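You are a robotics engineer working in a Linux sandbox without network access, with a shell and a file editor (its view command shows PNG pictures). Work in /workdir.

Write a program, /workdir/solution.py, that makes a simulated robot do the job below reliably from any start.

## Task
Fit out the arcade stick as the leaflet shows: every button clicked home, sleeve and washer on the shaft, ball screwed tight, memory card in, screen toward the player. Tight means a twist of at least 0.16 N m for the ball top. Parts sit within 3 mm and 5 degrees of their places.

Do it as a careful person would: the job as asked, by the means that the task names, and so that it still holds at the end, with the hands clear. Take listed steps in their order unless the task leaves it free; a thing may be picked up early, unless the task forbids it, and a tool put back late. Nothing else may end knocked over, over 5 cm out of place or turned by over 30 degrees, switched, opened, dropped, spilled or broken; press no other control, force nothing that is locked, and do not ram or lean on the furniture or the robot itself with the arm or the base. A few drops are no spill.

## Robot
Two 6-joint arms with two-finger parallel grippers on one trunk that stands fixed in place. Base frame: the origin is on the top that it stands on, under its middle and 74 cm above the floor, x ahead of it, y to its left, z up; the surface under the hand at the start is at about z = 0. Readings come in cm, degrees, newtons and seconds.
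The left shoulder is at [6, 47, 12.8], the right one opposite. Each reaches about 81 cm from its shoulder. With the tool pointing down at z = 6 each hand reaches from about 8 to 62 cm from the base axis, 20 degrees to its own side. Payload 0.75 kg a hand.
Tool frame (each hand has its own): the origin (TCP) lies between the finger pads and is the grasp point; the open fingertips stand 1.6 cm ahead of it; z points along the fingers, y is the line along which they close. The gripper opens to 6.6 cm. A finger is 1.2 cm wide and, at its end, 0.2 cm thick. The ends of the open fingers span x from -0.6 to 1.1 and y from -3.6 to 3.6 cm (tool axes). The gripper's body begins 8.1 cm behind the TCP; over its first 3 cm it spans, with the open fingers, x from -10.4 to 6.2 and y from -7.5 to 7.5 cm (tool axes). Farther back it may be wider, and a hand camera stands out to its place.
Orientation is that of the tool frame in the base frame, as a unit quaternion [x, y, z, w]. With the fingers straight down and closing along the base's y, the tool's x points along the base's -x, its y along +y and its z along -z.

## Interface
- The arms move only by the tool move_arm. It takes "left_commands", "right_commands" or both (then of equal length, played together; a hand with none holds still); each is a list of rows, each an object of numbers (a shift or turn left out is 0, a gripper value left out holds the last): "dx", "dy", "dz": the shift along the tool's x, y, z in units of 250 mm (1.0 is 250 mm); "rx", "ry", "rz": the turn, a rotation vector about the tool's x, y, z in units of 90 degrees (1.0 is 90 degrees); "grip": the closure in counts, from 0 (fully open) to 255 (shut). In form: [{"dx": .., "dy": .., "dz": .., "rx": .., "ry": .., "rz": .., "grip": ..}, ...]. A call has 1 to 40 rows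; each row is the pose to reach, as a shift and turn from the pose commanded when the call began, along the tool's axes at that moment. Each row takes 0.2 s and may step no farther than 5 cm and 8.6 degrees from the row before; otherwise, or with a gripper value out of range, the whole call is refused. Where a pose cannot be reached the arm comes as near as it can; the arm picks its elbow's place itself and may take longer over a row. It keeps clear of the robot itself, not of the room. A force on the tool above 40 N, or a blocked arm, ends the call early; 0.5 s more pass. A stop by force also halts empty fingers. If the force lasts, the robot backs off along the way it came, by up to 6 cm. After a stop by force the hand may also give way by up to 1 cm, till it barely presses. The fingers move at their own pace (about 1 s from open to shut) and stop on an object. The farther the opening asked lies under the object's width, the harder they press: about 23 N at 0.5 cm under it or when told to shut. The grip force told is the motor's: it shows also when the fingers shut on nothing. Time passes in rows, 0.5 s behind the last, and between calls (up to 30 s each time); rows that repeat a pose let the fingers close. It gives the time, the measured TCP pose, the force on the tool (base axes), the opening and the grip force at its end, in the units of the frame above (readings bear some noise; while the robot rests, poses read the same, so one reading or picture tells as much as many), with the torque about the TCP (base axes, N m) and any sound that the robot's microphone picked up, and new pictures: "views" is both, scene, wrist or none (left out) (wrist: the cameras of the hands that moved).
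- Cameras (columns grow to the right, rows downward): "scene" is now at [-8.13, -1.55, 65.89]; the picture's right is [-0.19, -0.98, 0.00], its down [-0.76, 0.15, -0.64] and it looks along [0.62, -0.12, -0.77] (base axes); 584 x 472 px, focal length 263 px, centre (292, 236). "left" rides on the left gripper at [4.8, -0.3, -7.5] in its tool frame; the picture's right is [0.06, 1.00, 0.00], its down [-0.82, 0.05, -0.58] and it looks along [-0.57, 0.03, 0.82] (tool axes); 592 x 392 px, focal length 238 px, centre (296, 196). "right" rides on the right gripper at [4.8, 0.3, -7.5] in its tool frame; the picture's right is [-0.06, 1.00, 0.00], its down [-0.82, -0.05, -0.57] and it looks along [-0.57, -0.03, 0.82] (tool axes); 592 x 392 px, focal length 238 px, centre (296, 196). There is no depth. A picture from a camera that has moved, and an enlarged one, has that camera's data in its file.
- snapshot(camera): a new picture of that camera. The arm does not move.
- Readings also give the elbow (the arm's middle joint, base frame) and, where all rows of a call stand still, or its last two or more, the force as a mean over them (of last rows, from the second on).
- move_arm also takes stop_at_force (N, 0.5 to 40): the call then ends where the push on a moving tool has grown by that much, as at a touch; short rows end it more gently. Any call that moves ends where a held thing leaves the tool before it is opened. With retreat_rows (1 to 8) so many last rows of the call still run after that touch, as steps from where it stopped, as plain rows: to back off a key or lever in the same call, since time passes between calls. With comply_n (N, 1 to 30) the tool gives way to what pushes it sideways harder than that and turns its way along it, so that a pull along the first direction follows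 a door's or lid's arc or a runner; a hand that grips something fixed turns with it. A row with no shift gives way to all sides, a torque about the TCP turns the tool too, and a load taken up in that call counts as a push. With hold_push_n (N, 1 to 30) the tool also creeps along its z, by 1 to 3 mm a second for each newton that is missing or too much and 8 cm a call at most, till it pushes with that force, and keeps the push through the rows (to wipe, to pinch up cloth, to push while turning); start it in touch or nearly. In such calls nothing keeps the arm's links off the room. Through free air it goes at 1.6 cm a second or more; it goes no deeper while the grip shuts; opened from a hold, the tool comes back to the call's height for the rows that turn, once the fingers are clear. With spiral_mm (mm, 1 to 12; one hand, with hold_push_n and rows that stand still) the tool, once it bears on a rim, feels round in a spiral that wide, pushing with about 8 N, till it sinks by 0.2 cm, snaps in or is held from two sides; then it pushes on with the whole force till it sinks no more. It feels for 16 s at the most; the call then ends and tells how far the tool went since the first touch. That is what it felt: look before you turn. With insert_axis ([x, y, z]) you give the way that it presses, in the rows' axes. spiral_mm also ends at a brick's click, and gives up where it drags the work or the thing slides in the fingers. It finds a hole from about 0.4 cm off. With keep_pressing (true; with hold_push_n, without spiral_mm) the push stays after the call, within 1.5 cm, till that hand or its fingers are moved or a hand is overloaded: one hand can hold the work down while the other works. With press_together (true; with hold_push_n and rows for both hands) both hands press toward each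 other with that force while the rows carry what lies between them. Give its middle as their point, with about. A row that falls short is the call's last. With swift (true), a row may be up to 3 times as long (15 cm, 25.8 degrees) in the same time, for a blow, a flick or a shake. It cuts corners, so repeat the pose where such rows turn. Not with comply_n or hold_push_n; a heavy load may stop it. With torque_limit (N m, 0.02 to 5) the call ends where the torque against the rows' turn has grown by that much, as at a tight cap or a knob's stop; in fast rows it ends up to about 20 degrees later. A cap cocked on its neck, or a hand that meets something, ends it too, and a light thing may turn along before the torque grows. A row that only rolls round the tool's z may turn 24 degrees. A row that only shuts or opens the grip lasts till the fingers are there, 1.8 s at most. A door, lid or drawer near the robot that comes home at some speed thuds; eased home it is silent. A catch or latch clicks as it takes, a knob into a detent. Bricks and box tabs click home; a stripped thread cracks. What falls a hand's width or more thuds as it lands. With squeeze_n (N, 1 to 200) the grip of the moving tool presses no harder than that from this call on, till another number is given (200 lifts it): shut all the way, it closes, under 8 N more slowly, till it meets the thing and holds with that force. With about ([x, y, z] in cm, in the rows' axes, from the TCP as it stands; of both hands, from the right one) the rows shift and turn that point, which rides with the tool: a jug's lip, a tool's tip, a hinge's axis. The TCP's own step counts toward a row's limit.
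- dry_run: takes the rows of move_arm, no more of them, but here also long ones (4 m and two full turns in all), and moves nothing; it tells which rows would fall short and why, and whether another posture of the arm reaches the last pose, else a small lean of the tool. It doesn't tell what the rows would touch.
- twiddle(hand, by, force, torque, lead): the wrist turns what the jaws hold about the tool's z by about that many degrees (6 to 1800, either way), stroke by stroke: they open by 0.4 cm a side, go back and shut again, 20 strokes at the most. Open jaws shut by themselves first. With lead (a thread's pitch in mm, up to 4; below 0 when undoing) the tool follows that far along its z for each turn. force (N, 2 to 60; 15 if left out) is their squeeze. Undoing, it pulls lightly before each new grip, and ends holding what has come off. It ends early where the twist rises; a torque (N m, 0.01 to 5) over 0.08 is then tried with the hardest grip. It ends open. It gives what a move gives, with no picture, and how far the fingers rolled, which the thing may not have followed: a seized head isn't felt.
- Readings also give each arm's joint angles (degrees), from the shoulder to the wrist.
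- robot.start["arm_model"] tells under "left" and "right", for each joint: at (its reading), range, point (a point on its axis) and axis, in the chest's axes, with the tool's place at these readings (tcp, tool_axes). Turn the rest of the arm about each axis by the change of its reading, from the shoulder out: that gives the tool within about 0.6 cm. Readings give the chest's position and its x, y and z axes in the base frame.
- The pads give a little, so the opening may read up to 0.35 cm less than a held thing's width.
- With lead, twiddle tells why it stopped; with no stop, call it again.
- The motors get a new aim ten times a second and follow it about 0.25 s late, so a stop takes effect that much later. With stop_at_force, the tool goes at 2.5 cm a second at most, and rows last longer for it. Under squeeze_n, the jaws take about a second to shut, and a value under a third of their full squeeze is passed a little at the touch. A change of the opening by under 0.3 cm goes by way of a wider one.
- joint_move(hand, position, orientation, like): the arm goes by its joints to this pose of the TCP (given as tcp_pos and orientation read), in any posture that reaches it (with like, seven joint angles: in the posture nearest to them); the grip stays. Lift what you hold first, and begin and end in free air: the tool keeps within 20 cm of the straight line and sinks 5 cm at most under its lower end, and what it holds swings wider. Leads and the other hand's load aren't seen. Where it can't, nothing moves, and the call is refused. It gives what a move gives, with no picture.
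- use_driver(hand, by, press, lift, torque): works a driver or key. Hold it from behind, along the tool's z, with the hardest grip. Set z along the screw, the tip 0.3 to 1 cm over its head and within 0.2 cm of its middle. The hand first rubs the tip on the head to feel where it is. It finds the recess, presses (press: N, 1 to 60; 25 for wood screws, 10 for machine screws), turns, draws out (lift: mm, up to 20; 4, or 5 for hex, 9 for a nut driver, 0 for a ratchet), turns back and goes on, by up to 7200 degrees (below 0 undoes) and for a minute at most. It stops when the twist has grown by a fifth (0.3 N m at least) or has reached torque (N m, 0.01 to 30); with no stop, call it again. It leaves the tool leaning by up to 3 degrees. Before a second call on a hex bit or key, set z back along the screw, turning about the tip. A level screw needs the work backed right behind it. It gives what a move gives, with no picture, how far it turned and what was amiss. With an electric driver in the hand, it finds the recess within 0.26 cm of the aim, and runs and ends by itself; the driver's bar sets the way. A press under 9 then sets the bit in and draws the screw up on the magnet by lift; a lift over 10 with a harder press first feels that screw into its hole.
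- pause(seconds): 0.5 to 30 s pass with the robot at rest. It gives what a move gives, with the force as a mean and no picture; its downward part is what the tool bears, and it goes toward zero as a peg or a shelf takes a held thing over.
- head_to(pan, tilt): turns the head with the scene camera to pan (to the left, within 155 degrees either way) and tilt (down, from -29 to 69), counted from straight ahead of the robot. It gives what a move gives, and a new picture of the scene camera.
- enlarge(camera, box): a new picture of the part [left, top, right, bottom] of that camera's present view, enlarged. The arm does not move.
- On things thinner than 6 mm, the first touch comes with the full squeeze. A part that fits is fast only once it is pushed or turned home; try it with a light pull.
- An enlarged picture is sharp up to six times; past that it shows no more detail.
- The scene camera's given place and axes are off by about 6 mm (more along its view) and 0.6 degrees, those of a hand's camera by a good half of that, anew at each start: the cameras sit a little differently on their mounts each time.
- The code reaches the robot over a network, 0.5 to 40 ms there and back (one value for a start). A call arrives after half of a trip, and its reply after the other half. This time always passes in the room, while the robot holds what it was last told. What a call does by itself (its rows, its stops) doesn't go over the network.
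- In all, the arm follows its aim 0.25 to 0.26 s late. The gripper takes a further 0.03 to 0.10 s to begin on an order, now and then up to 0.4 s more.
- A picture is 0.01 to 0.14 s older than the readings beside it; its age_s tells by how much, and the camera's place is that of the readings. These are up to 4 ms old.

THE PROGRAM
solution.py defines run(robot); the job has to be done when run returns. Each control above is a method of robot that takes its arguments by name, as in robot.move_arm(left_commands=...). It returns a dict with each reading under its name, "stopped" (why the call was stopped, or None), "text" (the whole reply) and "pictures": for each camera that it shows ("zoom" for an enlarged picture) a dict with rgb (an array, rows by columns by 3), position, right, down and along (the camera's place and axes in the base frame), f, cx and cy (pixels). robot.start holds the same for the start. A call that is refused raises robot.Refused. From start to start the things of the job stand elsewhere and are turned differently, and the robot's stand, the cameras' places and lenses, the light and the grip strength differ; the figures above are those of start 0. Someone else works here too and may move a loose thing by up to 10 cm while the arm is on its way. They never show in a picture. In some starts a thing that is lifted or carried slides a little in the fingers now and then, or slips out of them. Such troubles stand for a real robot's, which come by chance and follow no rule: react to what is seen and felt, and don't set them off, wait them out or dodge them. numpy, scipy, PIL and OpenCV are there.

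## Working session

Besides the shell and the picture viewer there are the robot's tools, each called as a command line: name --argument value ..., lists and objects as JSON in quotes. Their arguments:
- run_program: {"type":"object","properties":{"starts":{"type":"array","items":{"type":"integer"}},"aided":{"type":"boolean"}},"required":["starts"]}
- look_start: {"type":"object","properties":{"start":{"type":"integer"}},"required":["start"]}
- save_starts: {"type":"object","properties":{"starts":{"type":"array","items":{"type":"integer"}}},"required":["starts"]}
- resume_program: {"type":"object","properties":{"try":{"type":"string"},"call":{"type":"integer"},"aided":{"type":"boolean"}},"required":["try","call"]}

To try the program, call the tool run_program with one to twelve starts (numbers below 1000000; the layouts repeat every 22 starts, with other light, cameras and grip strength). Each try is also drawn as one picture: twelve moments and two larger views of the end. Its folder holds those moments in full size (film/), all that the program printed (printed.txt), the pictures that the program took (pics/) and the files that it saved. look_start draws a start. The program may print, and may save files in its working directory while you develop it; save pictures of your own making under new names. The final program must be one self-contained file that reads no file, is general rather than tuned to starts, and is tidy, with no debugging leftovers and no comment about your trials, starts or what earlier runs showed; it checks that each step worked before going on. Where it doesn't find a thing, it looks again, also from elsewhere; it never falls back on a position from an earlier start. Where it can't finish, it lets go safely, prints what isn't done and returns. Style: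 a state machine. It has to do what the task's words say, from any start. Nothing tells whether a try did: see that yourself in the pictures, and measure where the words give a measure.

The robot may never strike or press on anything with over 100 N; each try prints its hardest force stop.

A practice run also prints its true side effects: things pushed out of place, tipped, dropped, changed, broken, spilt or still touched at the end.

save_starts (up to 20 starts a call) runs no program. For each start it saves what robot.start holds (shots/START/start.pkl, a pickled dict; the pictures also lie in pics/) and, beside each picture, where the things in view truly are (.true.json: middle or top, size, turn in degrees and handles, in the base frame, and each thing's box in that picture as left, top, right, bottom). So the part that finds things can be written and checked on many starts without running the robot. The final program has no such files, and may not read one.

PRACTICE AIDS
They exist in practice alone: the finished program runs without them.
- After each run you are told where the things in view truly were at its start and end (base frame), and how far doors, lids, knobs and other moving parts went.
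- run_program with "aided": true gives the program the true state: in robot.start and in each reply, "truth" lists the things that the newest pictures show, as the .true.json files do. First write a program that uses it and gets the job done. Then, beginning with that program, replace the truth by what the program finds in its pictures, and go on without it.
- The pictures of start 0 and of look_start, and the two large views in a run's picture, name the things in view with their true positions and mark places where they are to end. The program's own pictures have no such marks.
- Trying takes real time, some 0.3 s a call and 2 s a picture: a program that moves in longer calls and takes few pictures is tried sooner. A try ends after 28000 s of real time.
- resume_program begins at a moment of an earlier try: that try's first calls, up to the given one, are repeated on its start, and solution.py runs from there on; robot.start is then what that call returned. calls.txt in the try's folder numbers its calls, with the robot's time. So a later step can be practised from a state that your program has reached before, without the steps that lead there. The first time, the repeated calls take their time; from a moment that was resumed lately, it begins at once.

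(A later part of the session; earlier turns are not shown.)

run_program --starts '[78,79,80,81,82,83,84,85,86,87,99]'

```text
start 78: the program ran to its end; ended at 796 s after 576 calls; force stops 0; side effects: none; picture: runs/060_start78/film.png
truly, at the start (base frame, cm): arcade stick case middle [28.5, -15.8, 4.5], turned -91.0 degrees; shaft sleeve middle [19.5, 7.0, 1.3], turned 131.0 degrees; dust washer middle [32.1, 9.7, 1.9], turned -89.0 degrees; memory card middle [43.0, 17.1, 3.3], turned 75.0 degrees; large red button middle [30.5, -37.3, 1.5], turned 40.0 degrees; large yellow button middle [19.2, -39.5, 1.5], turned 121.0 degrees; large green button middle [28.4, -47.3, 1.5], turned -158.0 degrees; large blue button middle [14.0, -3.9, 1.5], turned 126.0 degrees; large white button middle [40.8, -34.9, 1.5], turned 177.0 degrees; large purple button middle [49.6, -47.9, 1.5], turned -143.0 degrees; small orange button middle [14.9, -32.7, 1.5], turned 168.0 degrees; small pink button middle [16.0, -15.2, 1.5], turned 136.0 degrees; ball top middle [41.3, -18.4, 1.6], turned 78.0 degrees; leaflet middle [59.2, 53.0, 13.3], turned -90.0 degrees; red scrap tray middle [36.3, 34.0, 1.3], turned -90.0 degrees; new fan middle [23.3, 35.5, 2.8], turned -90.0 degrees
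truly, at the end (base frame, cm): arcade stick case middle [28.5, -15.8, 4.5], turned -91.0 degrees; shaft sleeve middle [27.4, -6.9, 6.6], turned 78.0 degrees; dust washer middle [27.5, -6.9, 5.4], turned -152.0 degrees; memory card middle [34.7, -13.6, 5.0], turned -91.0 degrees; large red button middle [23.9, -16.5, 4.6], turned 82.0 degrees; large yellow button middle [25.2, -20.3, 4.6], turned 136.0 degrees; large green button middle [25.1, -24.1, 4.6], turned -114.0 degrees; large blue button middle [27.9, -17.3, 4.6], turned 149.0 degrees; large white button middle [29.2, -21.1, 4.6], turned -157.0 degrees; large purple button middle [29.1, -24.9, 4.6], turned -96.0 degrees; small orange button middle [34.7, -22.6, 4.6], turned 160.0 degrees; small pink button middle [34.6, -26.4, 4.6], turned 168.0 degrees; ball top middle [27.4, -6.9, 9.7], turned -118.0 degrees; new fan middle [23.3, 35.5, 2.8], turned -90.0 degrees; fan holder middle [23.3, 35.5, 0.9], turned -90.0 degrees; red scrap tray middle [36.3, 34.0, 1.3], turned -90.0 degrees
The arcade stick is fitted out.

start 79: the program ran to its end; ended at 877 s after 604 calls; force stops 0; side effects: none; picture: runs/060_start79/film.png
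truly, at the start (base frame, cm): arcade stick case middle [33.5, -13.1, 4.5], turned -88.0 degrees; shaft sleeve middle [48.7, -2.9, 1.3], turned -64.0 degrees; dust washer middle [38.5, 7.2, 1.9], turned -95.0 degrees; memory card middle [40.6, 18.9, 3.3], turned 64.0 degrees; large red button middle [30.9, -39.3, 1.5], turned -25.0 degrees; large yellow button middle [50.2, -25.1, 1.5], turned 140.0 degrees; large green button middle [46.6, -8.9, 1.5], turned 118.0 degrees; large blue button middle [13.6, -22.3, 1.5], turned -79.0 degrees; large white button middle [22.9, -33.0, 1.5], turned 66.0 degrees; large purple button middle [31.2, -49.6, 1.5], turned 112.0 degrees; small orange button middle [42.6, -34.4, 1.5], turned -75.0 degrees; small pink button middle [34.2, -32.1, 1.5], turned 50.0 degrees; ball top middle [49.4, 7.4, 1.6], turned 24.0 degrees; peg holder middle [38.5, 7.2, 1.2], turned -95.0 degrees; new fan middle [28.3, 35.5, 2.8], turned -90.0 degrees; red scrap tray middle [41.3, 34.0, 1.3], turned -90.0 degrees
truly, at the end (base frame, cm): arcade stick case middle [33.5, -13.1, 4.5], turned -89.0 degrees; shaft sleeve middle [32.1, -4.3, 6.6], turned -112.0 degrees; dust washer middle [32.1, -4.4, 5.4], turned -98.0 degrees; memory card middle [39.6, -10.8, 5.0], turned -89.0 degrees; large red button middle [28.9, -14.0, 4.6], turned 10.0 degrees; large yellow button middle [30.3, -17.8, 4.6], turned 141.0 degrees; large green button middle [30.4, -21.6, 4.6], turned 163.0 degrees; large blue button middle [32.9, -14.6, 4.6], turned -85.0 degrees; large white button middle [34.3, -18.4, 4.6], turned 80.0 degrees; large purple button middle [34.4, -22.2, 4.6], turned 171.0 degrees; small orange button middle [39.9, -19.7, 4.6], turned -56.0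 degrees; small pink button middle [40.0, -23.5, 4.6], turned 34.0 degrees; ball top middle [32.1, -4.3, 9.7], turned 56.0 degrees; new fan middle [28.3, 35.5, 2.8], turned -90.0 degrees; fan holder middle [28.3, 35.5, 0.9], turned -90.0 degrees; memory module middle [25.0, -62.6, 2.4], turned 0.0 degrees
The arcade stick is fitted out.

start 80: the program ran to its end; ended at 717 s after 523 calls; force stops 0; side effects: none; picture: runs/060_start80/film.png
truly, at the start (base frame, cm): arcade stick case middle [33.3, -14.0, 4.5], turned -90.0 degrees; shaft sleeve middle [15.4, -12.6, 1.3], turned -146.0 degrees; dust washer middle [35.5, 6.9, 1.9], turned -94.0 degrees; memory card middle [32.6, 15.9, 3.3], turned -114.0 degrees; large red button middle [30.2, -47.8, 1.5], turned -31.0 degrees; large yellow button middle [32.3, -34.0, 1.5], turned 31.0 degrees; large green button middle [37.8, -41.2, 1.5], turned 159.0 degrees; large blue button middle [51.0, -17.2, 1.5], turned -169.0 degrees; large white button middle [45.9, -5.6, 1.5], turned -27.0 degrees; large purple button middle [8.3, -31.6, 1.5], turned -72.0 degrees; small orange button middle [44.7, -37.7, 1.5], turned -106.0 degrees; small pink button middle [51.0, -40.8, 1.5], turned 124.0 degrees; ball top middle [18.0, 6.4, 1.6], turned -116.0 degrees; new fan middle [28.3, 35.5, 2.8], turned -90.0 degrees; red scrap tray middle [41.3, 34.0, 1.3], turned -90.0 degrees; leaflet middle [64.1, 53.0, 13.3], turned -90.0 degrees
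truly, at the end (base frame, cm): arcade stick case middle [32.8, -14.3, 4.5], turned -88.0 degrees; shaft sleeve middle [31.3, -5.6, 6.6], turned 163.0 degrees; dust washer middle [31.2, -5.6, 5.4], turned -164.0 degrees; memory card middle [38.9, -11.9, 5.0], turned -88.0 degrees; large red button middle [28.2, -15.3, 4.6], turned 18.0 degrees; large yellow button middle [29.7, -19.0, 4.6], turned 52.0 degrees; large green button middle [29.8, -22.8, 4.6], turned -160.0 degrees; large blue button middle [32.3, -15.9, 4.6], turned -167.0 degrees; large white button middle [33.7, -19.6, 4.6], turned 21.0 degrees; large purple button middle [33.8, -23.4, 4.6], turned -108.0 degrees; small orange button middle [39.2, -20.9, 4.6], turned -77.0 degrees; small pink button middle [39.4, -24.7, 4.6], turned 165.0 degrees; ball top middle [31.3, -5.6, 9.7], turned -36.0 degrees; new fan middle [28.3, 35.5, 2.8], turned -90.0 degrees; fan holder middle [28.3, 35.5, 0.9], turned -90.0 degrees; memory module middle [25.0, -62.5, 2.4], turned 0.0 degrees
The arcade stick is fitted out.

start 81: the program ran to its end; ended at 728 s after 532 calls; force stops 0; side effects: none; picture: runs/060_start81/film.png
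truly, at the start (base frame, cm): arcade stick case middle [33.6, -11.9, 4.5], turned -90.0 degrees; shaft sleeve middle [46.3, 11.9, 1.3], turned -10.0 degrees; dust washer middle [33.2, 6.7, 1.9], turned -87.0 degrees; memory card middle [19.6, 4.1, 3.3], turned 98.0 degrees; large red button middle [8.3, -21.8, 1.5], turned 179.0 degrees; large yellow button middle [34.6, -48.9, 1.5], turned -102.0 degrees; large green button middle [33.5, -30.1, 1.5], turned -11.0 degrees; large blue button middle [50.2, -13.4, 1.5], turned 99.0 degrees; large white button middle [35.6, -43.1, 1.5], turned -167.0 degrees; large purple button middle [49.8, -35.6, 1.5], turned 21.0 degrees; small orange button middle [27.9, -39.0, 1.5], turned 127.0 degrees; small pink button middle [50.0, -6.9, 1.5], turned -16.0 degrees; ball top middle [20.4, -11.4, 1.6], turned -161.0 degrees; red scrap tray middle [41.3, 34.0, 1.3], turned -90.0 degrees; new fan middle [28.3, 35.5, 2.8], turned -90.0 degrees; fan holder middle [28.3, 35.5, 0.9], turned -90.0 degrees
truly, at the end (base frame, cm): arcade stick case middle [33.7, -11.9, 4.5], turned -90.0 degrees; shaft sleeve middle [32.5, -3.1, 6.6], turned -37.0 degrees; dust washer middle [32.6, -3.0, 5.4], turned -61.0 degrees; memory card middle [39.9, -9.7, 5.0], turned -90.0 degrees; large red button middle [29.1, -12.7, 4.6], turned 155.0 degrees; large yellow button middle [30.4, -16.5, 4.6], turned -55.0 degrees; large green button middle [30.3, -20.3, 4.6], turned -39.0 degrees; large blue button middle [33.1, -13.4, 4.6], turned 105.0 degrees; large white button middle [34.3, -17.2, 4.6], turned -145.0 degrees; large purple button middle [34.3, -21.0, 4.6], turned 12.0 degrees; small orange button middle [39.8, -18.7, 4.6], turned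 146.0 degrees; small pink button middle [39.8, -22.5, 4.6], turned -11.0 degrees; ball top middle [32.5, -3.1, 9.7], turned 5.0 degrees; new fan middle [28.3, 35.5, 2.8], turned -90.0 degrees; fan holder middle [28.3, 35.5, 0.9], turned -90.0 degrees; memory module middle [25.0, -62.6, 2.4], turned 0.0 degrees
The arcade stick is fitted out.

start 82: the program ran to its end; ended at 861 s after 607 calls; force stops 0; side effects: none; picture: runs/060_start82/film.png
truly, at the start (base frame, cm): arcade stick case middle [30.2, -15.4, 4.5], turned -95.0 degrees; shaft sleeve middle [15.2, 5.0, 1.3], turned -97.0 degrees; dust washer middle [29.1, 4.6, 1.9], turned -84.0 degrees; memory card middle [33.7, 12.4, 3.3], turned -173.0 degrees; large red button middle [43.7, -24.4, 1.5], turned 166.0 degrees; large yellow button middle [16.4, -13.0, 1.5], turned 153.0 degrees; large green button middle [14.4, -27.3, 1.5], turned -122.0 degrees; large blue button middle [48.2, -39.7, 1.5], turned 12.0 degrees; large white button middle [14.6, -35.4, 1.5], turned 44.0 degrees; large purple button middle [44.9, -15.0, 1.5], turned -167.0 degrees; small orange button middle [35.1, -40.5, 1.5], turned -85.0 degrees; small pink button middle [43.9, -45.9, 1.5], turned 151.0 degrees; ball top middle [45.9, 7.0, 1.6], turned -166.0 degrees; peg holder middle [29.1, 4.6, 1.2], turned -84.0 degrees; leaflet middle [59.2, -14.0, 13.3], turned -90.0 degrees; red scrap tray middle [36.3, 34.0, 1.3], turned -90.0 degrees
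truly, at the end (base frame, cm): arcade stick case middle [30.2, -15.4, 4.5], turned -94.0 degrees; shaft sleeve middle [29.7, -6.5, 6.6], turned -169.0 degrees; dust washer middle [29.7, -6.6, 5.4], turned -140.0 degrees; memory card middle [36.5, -13.7, 5.0], turned -95.0 degrees; large red button middle [25.5, -15.9, 4.6], turned 67.0 degrees; large yellow button middle [26.5, -19.8, 4.6], turned 113.0 degrees; large green button middle [26.2, -23.5, 4.6], turned -164.0 degrees; large blue button middle [29.5, -16.9, 4.6], turned 60.0 degrees; large white button middle [30.5, -20.8, 4.6], turned 44.0 degrees; large purple button middle [30.2, -24.6, 4.6], turned -179.0 degrees; small orange button middle [35.8, -22.7, 4.6], turned -60.0 degrees; small pink button middle [35.5, -26.5, 4.6], turned -174.0 degrees; ball top middle [29.7, -6.6, 9.7], turned 174.0 degrees; new fan middle [23.3, 35.5, 2.8], turned -90.0 degrees; fan holder middle [23.3, 35.5, 0.9], turned -90.0 degrees; red scrap tray middle [36.3, 34.0, 1.3], turned -90.0 degrees
The arcade stick is fitted out.

start 83: the program ran to its end; ended at 853 s after 589 calls; force stops 0; side effects: none; picture: runs/060_start83/film.png
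truly, at the start (base frame, cm): arcade stick case middle [22.3, -19.6, 4.5], turned -115.0 degrees; shaft sleeve middle [45.5, -17.8, 1.3], turned 167.0 degrees; dust washer middle [25.5, 2.3, 1.9], turned -89.0 degrees; memory card middle [23.9, 10.4, 3.3], turned 49.0 degrees; large red button middle [33.2, -43.3, 1.5], turned 33.0 degrees; large yellow button middle [41.3, -39.9, 1.5], turned -161.0 degrees; large green button middle [46.7, -29.6, 1.5], turned 38.0 degrees; large blue button middle [48.7, -39.6, 1.5], turned 146.0 degrees; large white button middle [40.5, 0.5, 1.5], turned -139.0 degrees; large purple button middle [44.3, -48.0, 1.5], turned 152.0 degrees; small orange button middle [49.6, -22.7, 1.5], turned 145.0 degrees; small pink button middle [40.7, -16.4, 1.5], turned 64.0 degrees; ball top middle [35.8, 11.3, 1.6], turned 94.0 degrees; new fan middle [28.3, 30.5, 2.8], turned -90.0 degrees; leaflet middle [64.2, 48.0, 13.3], turned -90.0 degrees; red scrap tray middle [41.3, 29.0, 1.3], turned -90.0 degrees
truly, at the end (base frame, cm): arcade stick case middle [22.2, -19.8, 4.5], turned -115.0 degrees; shaft sleeve middle [24.8, -11.2, 6.6], turned 148.0 degrees; dust washer middle [24.9, -11.2, 5.4], turned -120.0 degrees; memory card middle [28.8, -20.3, 5.0], turned -114.0 degrees; large red button middle [17.7, -18.6, 4.6], turned 127.0 degrees; large yellow button middle [17.3, -22.6, 4.6], turned -148.0 degrees; large green button middle [15.7, -26.0, 4.6], turned 106.0 degrees; large blue button middle [21.1, -20.9, 4.6], turned 171.0 degrees; large white button middle [20.7, -24.9, 4.6], turned -152.0 degrees; large purple button middle [19.1, -28.3, 4.6], turned -163.0 degrees; small orange button middle [25.0, -28.5, 4.6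], turned 141.0 degrees; small pink button middle [23.5, -32.0, 4.6], turned 84.0 degrees; ball top middle [24.8, -11.3, 9.7], turned 176.0 degrees; new fan middle [28.3, 30.5, 2.8], turned -90.0 degrees; fan holder middle [28.3, 30.5, 0.9], turned -90.0 degrees; memory module middle [25.0, -67.6, 2.4], turned 0.0 degrees
The arcade stick is fitted out.

start 84: the program ran to its end; ended at 750 s after 559 calls; force stops 0; side effects: none; picture: runs/060_start84/film.png
truly, at the start (base frame, cm): arcade stick case middle [28.3, -14.0, 4.5], turned -90.0 degrees; shaft sleeve middle [19.6, 14.6, 1.3], turned -37.0 degrees; dust washer middle [27.2, 5.7, 1.9], turned -87.0 degrees; memory card middle [32.5, 12.4, 3.3], turned 153.0 degrees; large red button middle [11.5, -19.4, 1.5], turned 138.0 degrees; large yellow button middle [43.3, -7.4, 1.5], turned 96.0 degrees; large green button middle [27.0, -42.6, 1.5], turned -80.0 degrees; large blue button middle [16.8, -34.4, 1.5], turned 68.0 degrees; large white button middle [39.5, -33.9, 1.5], turned -167.0 degrees; large purple button middle [42.8, -20.6, 1.5], turned 129.0 degrees; small orange button middle [31.2, -31.3, 1.5], turned -98.0 degrees; small pink button middle [41.8, -26.9, 1.5], turned -93.0 degrees; ball top middle [12.2, 7.2, 1.6], turned 132.0 degrees; leaflet middle [59.1, 53.0, 13.3], turned -90.0 degrees; red scrap tray middle [36.3, 34.0, 1.3], turned -90.0 degrees; new fan middle [23.3, 35.5, 2.8], turned -90.0 degrees
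truly, at the end (base frame, cm): arcade stick case middle [28.3, -14.0, 4.5], turned -90.0 degrees; shaft sleeve middle [27.0, -5.2, 6.6], turned -102.0 degrees; dust washer middle [27.1, -5.2, 5.4], turned -116.0 degrees; memory card middle [34.4, -11.7, 5.0], turned -90.0 degrees; large red button middle [23.7, -14.8, 4.6], turned 116.0 degrees; large yellow button middle [25.0, -18.6, 4.6], turned 101.0 degrees; large green button middle [25.0, -22.4, 4.6], turned -54.0 degrees; large blue button middle [27.7, -15.5, 4.6], turned 77.0 degrees; large white button middle [29.0, -19.3, 4.6], turned -127.0 degrees; large purple button middle [29.0, -23.1, 4.6], turned 140.0 degrees; small orange button middle [34.5, -20.8, 4.6], turned -147.0 degrees; small pink button middle [34.5, -24.6, 4.6], turned -63.0 degrees; ball top middle [27.0, -5.2, 9.7], turned -135.0 degrees; new fan middle [23.3, 35.5, 2.8], turned -90.0 degrees; fan holder middle [23.3, 35.5, 0.9], turned -90.0 degrees; red scrap tray middle [36.3, 34.0, 1.3], turned -90.0 degrees
The arcade stick is fitted out.

start 85: the program ran to its end; ended at 700 s after 522 calls; force stops 0; side effects: none; picture: runs/060_start85/film.png
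truly, at the start (base frame, cm): arcade stick case middle [29.1, -15.8, 4.5], turned -90.0 degrees; shaft sleeve middle [5.4, -11.3, 1.3], turned -9.0 degrees; dust washer middle [32.2, 9.6, 1.9], turned -98.0 degrees; memory card middle [14.0, 2.0, 3.3], turned 5.0 degrees; large red button middle [11.1, -16.1, 1.5], turned -117.0 degrees; large yellow button middle [43.4, -20.7, 1.5], turned -30.0 degrees; large green button middle [23.5, -37.7, 1.5], turned -122.0 degrees; large blue button middle [42.3, -49.8, 1.5], turned 122.0 degrees; large white button middle [31.9, -36.2, 1.5], turned 77.0 degrees; large purple button middle [33.1, -42.2, 1.5], turned 171.0 degrees; small orange button middle [16.2, -34.7, 1.5], turned 92.0 degrees; small pink button middle [43.0, -26.7, 1.5], turned -5.0 degrees; ball top middle [45.7, -6.1, 1.6], turned 32.0 degrees; leaflet middle [59.1, 53.0, 13.3], turned -90.0 degrees; red scrap tray middle [36.3, 34.0, 1.3], turned -90.0 degrees; new fan middle [23.3, 35.5, 2.8], turned -90.0 degrees
truly, at the end (base frame, cm): arcade stick case middle [29.0, -15.8, 4.5], turned -90.0 degrees; shaft sleeve middle [27.8, -7.0, 6.6], turned -53.0 degrees; dust washer middle [27.8, -7.1, 5.4], turned -155.0 degrees; memory card middle [35.2, -13.6, 5.0], turned -90.0 degrees; large red button middle [24.4, -16.6, 4.6], turned -155.0 degrees; large yellow button middle [25.7, -20.4, 4.6], turned -33.0 degrees; large green button middle [25.7, -24.2, 4.6], turned -110.0 degrees; large blue button middle [28.4, -17.3, 4.6], turned -163.0 degrees; large white button middle [29.7, -21.1, 4.6], turned 98.0 degrees; large purple button middle [29.7, -24.9, 4.6], turned -147.0 degrees; small orange button middle [35.2, -22.6, 4.6], turned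 78.0 degrees; small pink button middle [35.2, -26.4, 4.6], turned -6.0 degrees; ball top middle [27.8, -7.0, 9.7], turned 63.0 degrees; new fan middle [23.3, 35.5, 2.8], turned -90.0 degrees; fan holder middle [23.3, 35.5, 0.9], turned -90.0 degrees; red scrap tray middle [36.3, 34.0, 1.3], turned -90.0 degrees
The arcade stick is fitted out.

start 86: the program ran to its end; ended at 768 s after 548 calls; force stops 0; side effects: none; picture: runs/060_start86/film.png
truly, at the start (base frame, cm): arcade stick case middle [26.1, -14.2, 4.5], turned 83.0 degrees; shaft sleeve middle [30.9, 15.7, 1.3], turned -23.0 degrees; dust washer middle [37.6, 6.2, 1.9], turned -86.0 degrees; memory card middle [36.6, 16.6, 3.3], turned 129.0 degrees; large red button middle [24.1, -41.3, 1.5], turned 101.0 degrees; large yellow button middle [34.3, -33.7, 1.5], turned -125.0 degrees; large green button middle [31.5, -40.1, 1.5], turned 50.0 degrees; large blue button middle [42.7, -49.8, 1.5], turned -114.0 degrees; large white button middle [50.3, -43.7, 1.5], turned 130.0 degrees; large purple button middle [40.0, -35.1, 1.5], turned 2.0 degrees; small orange button middle [41.4, -7.7, 1.5], turned 88.0 degrees; small pink button middle [28.3, -47.5, 1.5], turned 112.0 degrees; ball top middle [47.3, -8.7, 1.6], turned 122.0 degrees; peg holder middle [37.6, 6.2, 1.2], turned -86.0 degrees; new fan middle [28.3, 35.5, 2.8], turned -90.0 degrees; leaflet middle [63.6, -14.1, 13.3], turned -89.0 degrees
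truly, at the end (base frame, cm): arcade stick case middle [26.1, -14.2, 4.5], turned 83.0 degrees; shaft sleeve middle [26.2, -23.2, 6.6], turned -15.0 degrees; dust washer middle [26.2, -23.2, 5.4], turned -91.0 degrees; memory card middle [19.6, -15.7, 5.0], turned 83.0 degrees; large red button middle [30.7, -14.0, 4.6], turned 164.0 degrees; large yellow button middle [29.9, -10.1, 4.6], turned -63.0 degrees; large green button middle [30.3, -6.3, 4.6], turned -12.0 degrees; large blue button middle [26.8, -12.8, 4.6], turned -60.0 degrees; large white button middle [26.0, -8.9, 4.6], turned 164.0 degrees; large purple button middle [26.5, -5.1, 4.6], turned -19.0 degrees; small orange button middle [20.7, -6.7, 4.6], turned 72.0 degrees; small pink button middle [21.2, -3.0, 4.6], turned 117.0 degrees; ball top middle [26.2, -23.1, 9.7], turned -169.0 degrees; new fan middle [28.3, 35.5, 2.8], turned -90.0 degrees; fan holder middle [28.3, 35.5, 0.9], turned -90.0 degrees; memory module middle [25.0, -62.6, 2.4], turned 0.0 degrees
The arcade stick is fitted out.

start 87: the program ran to its end; ended at 752 s after 546 calls; force stops 0; side effects: none; picture: runs/060_start87/film.png
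truly, at the start (base frame, cm): arcade stick case middle [30.0, -15.7, 4.5], turned -94.0 degrees; shaft sleeve middle [14.9, -5.8, 1.3], turned 140.0 degrees; dust washer middle [28.8, 5.8, 1.9], turned -78.0 degrees; memory card middle [46.5, 10.8, 3.3], turned -108.0 degrees; large red button middle [11.7, -19.5, 1.5], turned 76.0 degrees; large yellow button middle [38.9, -33.8, 1.5], turned -7.0 degrees; large green button middle [22.0, -37.1, 1.5], turned 170.0 degrees; large blue button middle [8.9, -3.9, 1.5], turned -98.0 degrees; large white button middle [42.2, -47.6, 1.5], turned -169.0 degrees; large purple button middle [11.5, -35.0, 1.5], turned 47.0 degrees; small orange button middle [19.8, -45.1, 1.5], turned -170.0 degrees; small pink button middle [32.1, -43.9, 1.5], turned 13.0 degrees; ball top middle [16.6, 1.1, 1.6], turned -4.0 degrees; leaflet middle [59.1, 53.0, 13.3], turned -90.0 degrees; red scrap tray middle [36.3, 34.0, 1.3], turned -90.0 degrees; new fan middle [23.3, 35.5, 2.8], turned -90.0 degrees
truly, at the end (base frame, cm): arcade stick case middle [30.0, -15.7, 4.5], turned -94.0 degrees; shaft sleeve middle [29.4, -6.8, 6.6], turned 77.0 degrees; dust washer middle [29.4, -6.8, 5.4], turned -142.0 degrees; memory card middle [36.4, -13.9, 5.0], turned -94.0 degrees; large red button middle [25.4, -16.2, 4.6], turned 60.0 degrees; large yellow button middle [26.4, -20.0, 4.6], turned 53.0 degrees; large green button middle [26.2, -23.8, 4.6], turned -172.0 degrees; large blue button middle [29.3, -17.1, 4.6], turned -82.0 degrees; large white button middle [30.4, -21.0, 4.6], turned -111.0 degrees; large purple button middle [30.1, -24.8, 4.6], turned 14.0 degrees; small orange button middle [35.7, -22.9, 4.6], turned -140.0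 degrees; small pink button middle [35.5, -26.7, 4.6], turned 53.0 degrees; ball top middle [29.4, -6.8, 9.7], turned 101.0 degrees; new fan middle [23.3, 35.5, 2.8], turned -90.0 degrees; fan holder middle [23.3, 35.5, 0.9], turned -90.0 degrees; red scrap tray middle [36.3, 34.0, 1.3], turned -90.0 degrees
The arcade stick is fitted out.

start 99: the program ran to its end; ended at 716 s after 551 calls; force stops 0; side effects: none; picture: runs/060_start99/film.png
truly, at the start (base frame, cm): arcade stick case middle [35.1, -19.6, 4.5], turned -84.0 degrees; shaft sleeve middle [17.8, 7.4, 1.3], turned 144.0 degrees; dust washer middle [32.6, 1.5, 1.9], turned -90.0 degrees; memory card middle [32.4, 11.0, 3.3], turned 167.0 degrees; large red button middle [20.2, -55.8, 1.5], turned 106.0 degrees; large yellow button middle [8.9, -27.1, 1.5], turned -148.0 degrees; large green button middle [20.3, -34.8, 1.5], turned 119.0 degrees; large blue button middle [50.5, -24.3, 1.5], turned 153.0 degrees; large white button middle [27.2, -40.2, 1.5], turned -152.0 degrees; large purple button middle [44.5, -48.5, 1.5], turned -86.0 degrees; small orange button middle [43.3, -39.0, 1.5], turned -59.0 degrees; small pink button middle [28.3, -49.4, 1.5], turned 23.0 degrees; ball top middle [20.5, 1.7, 1.6], turned -116.0 degrees; leaflet middle [64.2, 48.0, 13.3], turned -90.0 degrees; new fan middle [28.3, 30.5, 2.8], turned -90.0 degrees; red scrap tray middle [41.3, 29.0, 1.3], turned -90.0 degrees
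truly, at the end (base frame, cm): arcade stick case middle [35.0, -19.8, 4.5], turned -83.0 degrees; shaft sleeve middle [32.7, -11.2, 6.6], turned 87.0 degrees; dust washer middle [32.7, -11.2, 5.4], turned -148.0 degrees; memory card middle [40.9, -16.8, 5.0], turned -83.0 degrees; large red button middle [30.5, -21.1, 4.6], turned -140.0 degrees; large yellow button middle [32.3, -24.7, 4.6], turned -169.0 degrees; large green button middle [32.7, -28.5, 4.6], turned 116.0 degrees; large blue button middle [34.6, -21.3, 4.6], turned 178.0 degrees; large white button middle [36.3, -25.0, 4.6], turned -131.0 degrees; large purple button middle [36.8, -28.7, 4.6], turned -49.0 degrees; small orange button middle [42.0, -25.8, 4.6], turned -12.0 degrees; small pink button middle [42.4, -29.5, 4.6], turned 69.0 degrees; ball top middle [32.7, -11.2, 9.7], turned -154.0 degrees; new fan middle [28.3, 30.5, 2.8], turned -90.0 degrees; fan holder middle [28.3, 30.5, 0.9], turned -90.0 degrees; memory module middle [25.0, -67.5, 2.4], turned 0.0 degrees
The arcade stick is fitted out.
```

```bash
cd /workdir && md5sum solution.py /tmp/clean_v3.py && wc -l solution.py && sed -n 1,60p solution.py
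```

```text
1a95ce4ef04933b300d3be907cd07f4f  solution.py
1a95ce4ef04933b300d3be907cd07f4f  /tmp/clean_v3.py
1995 solution.py
"""Fits out the arcade stick in the leaflet's order: buttons, card, sleeve, washer, ball.

Lengths are in cm and angles in degrees; a pose is a 4 x 4 matrix. The scene camera finds the
things, the hand cameras guide each grasp and each insertion, and a state machine (Job) checks
every step before it goes on.
"""
import itertools
from collections import Counter
from contextlib import suppress
from dataclasses import dataclass, replace
from enum import Enum, auto
from functools import cached_property

import cv2
import numpy as np
from scipy.optimize import nnls
from scipy.spatial import ConvexHull
from scipy.spatial.transform import Rotation

# ---------------------------------------------------------------- geometry

UP = np.array([0.0, 0.0, 1.0])
norm = np.linalg.norm
inv = np.linalg.inv


def unit(v):
    return v / (norm(v, axis=-1, keepdims=True) + 1e-12)


def shift(x=0.0, y=0.0, z=0.0):
    pose = np.eye(4)
    pose[:3, 3] = x, y, z
    return pose


def turn(axis, angle):
    """The pose that turns about the x, y or z axis."""
    i, j = {"x": (1, 2), "y": (2, 0), "z": (0, 1)}[axis]
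    c, s = np.cos(np.radians(angle)), np.sin(np.radians(angle))
    pose = np.eye(4)
    pose[i, i], pose[i, j], pose[j, i], pose[j, j] = c, -s, s, c
    return pose


def spin(rotvec, pivot=(0.0, 0.0, 0.0)):
    """The pose that turns by a rotation vector about a point."""
    pose = np.eye(4)
    pose[:3, :3] = cv2.Rodrigues(np.radians(np.asarray(rotvec, float)))[0]
    pose[:3, 3] = pivot - pose[:3, :3] @ pivot
    return pose


def rotvec_of(pose):
    return Rotation.from_matrix(pose[:3, :3]).as_rotvec(degrees=True)


def apply(pose, points):
    return np.asarray(points, float) @ pose[:3, :3].T + pose[:3, 3]
```

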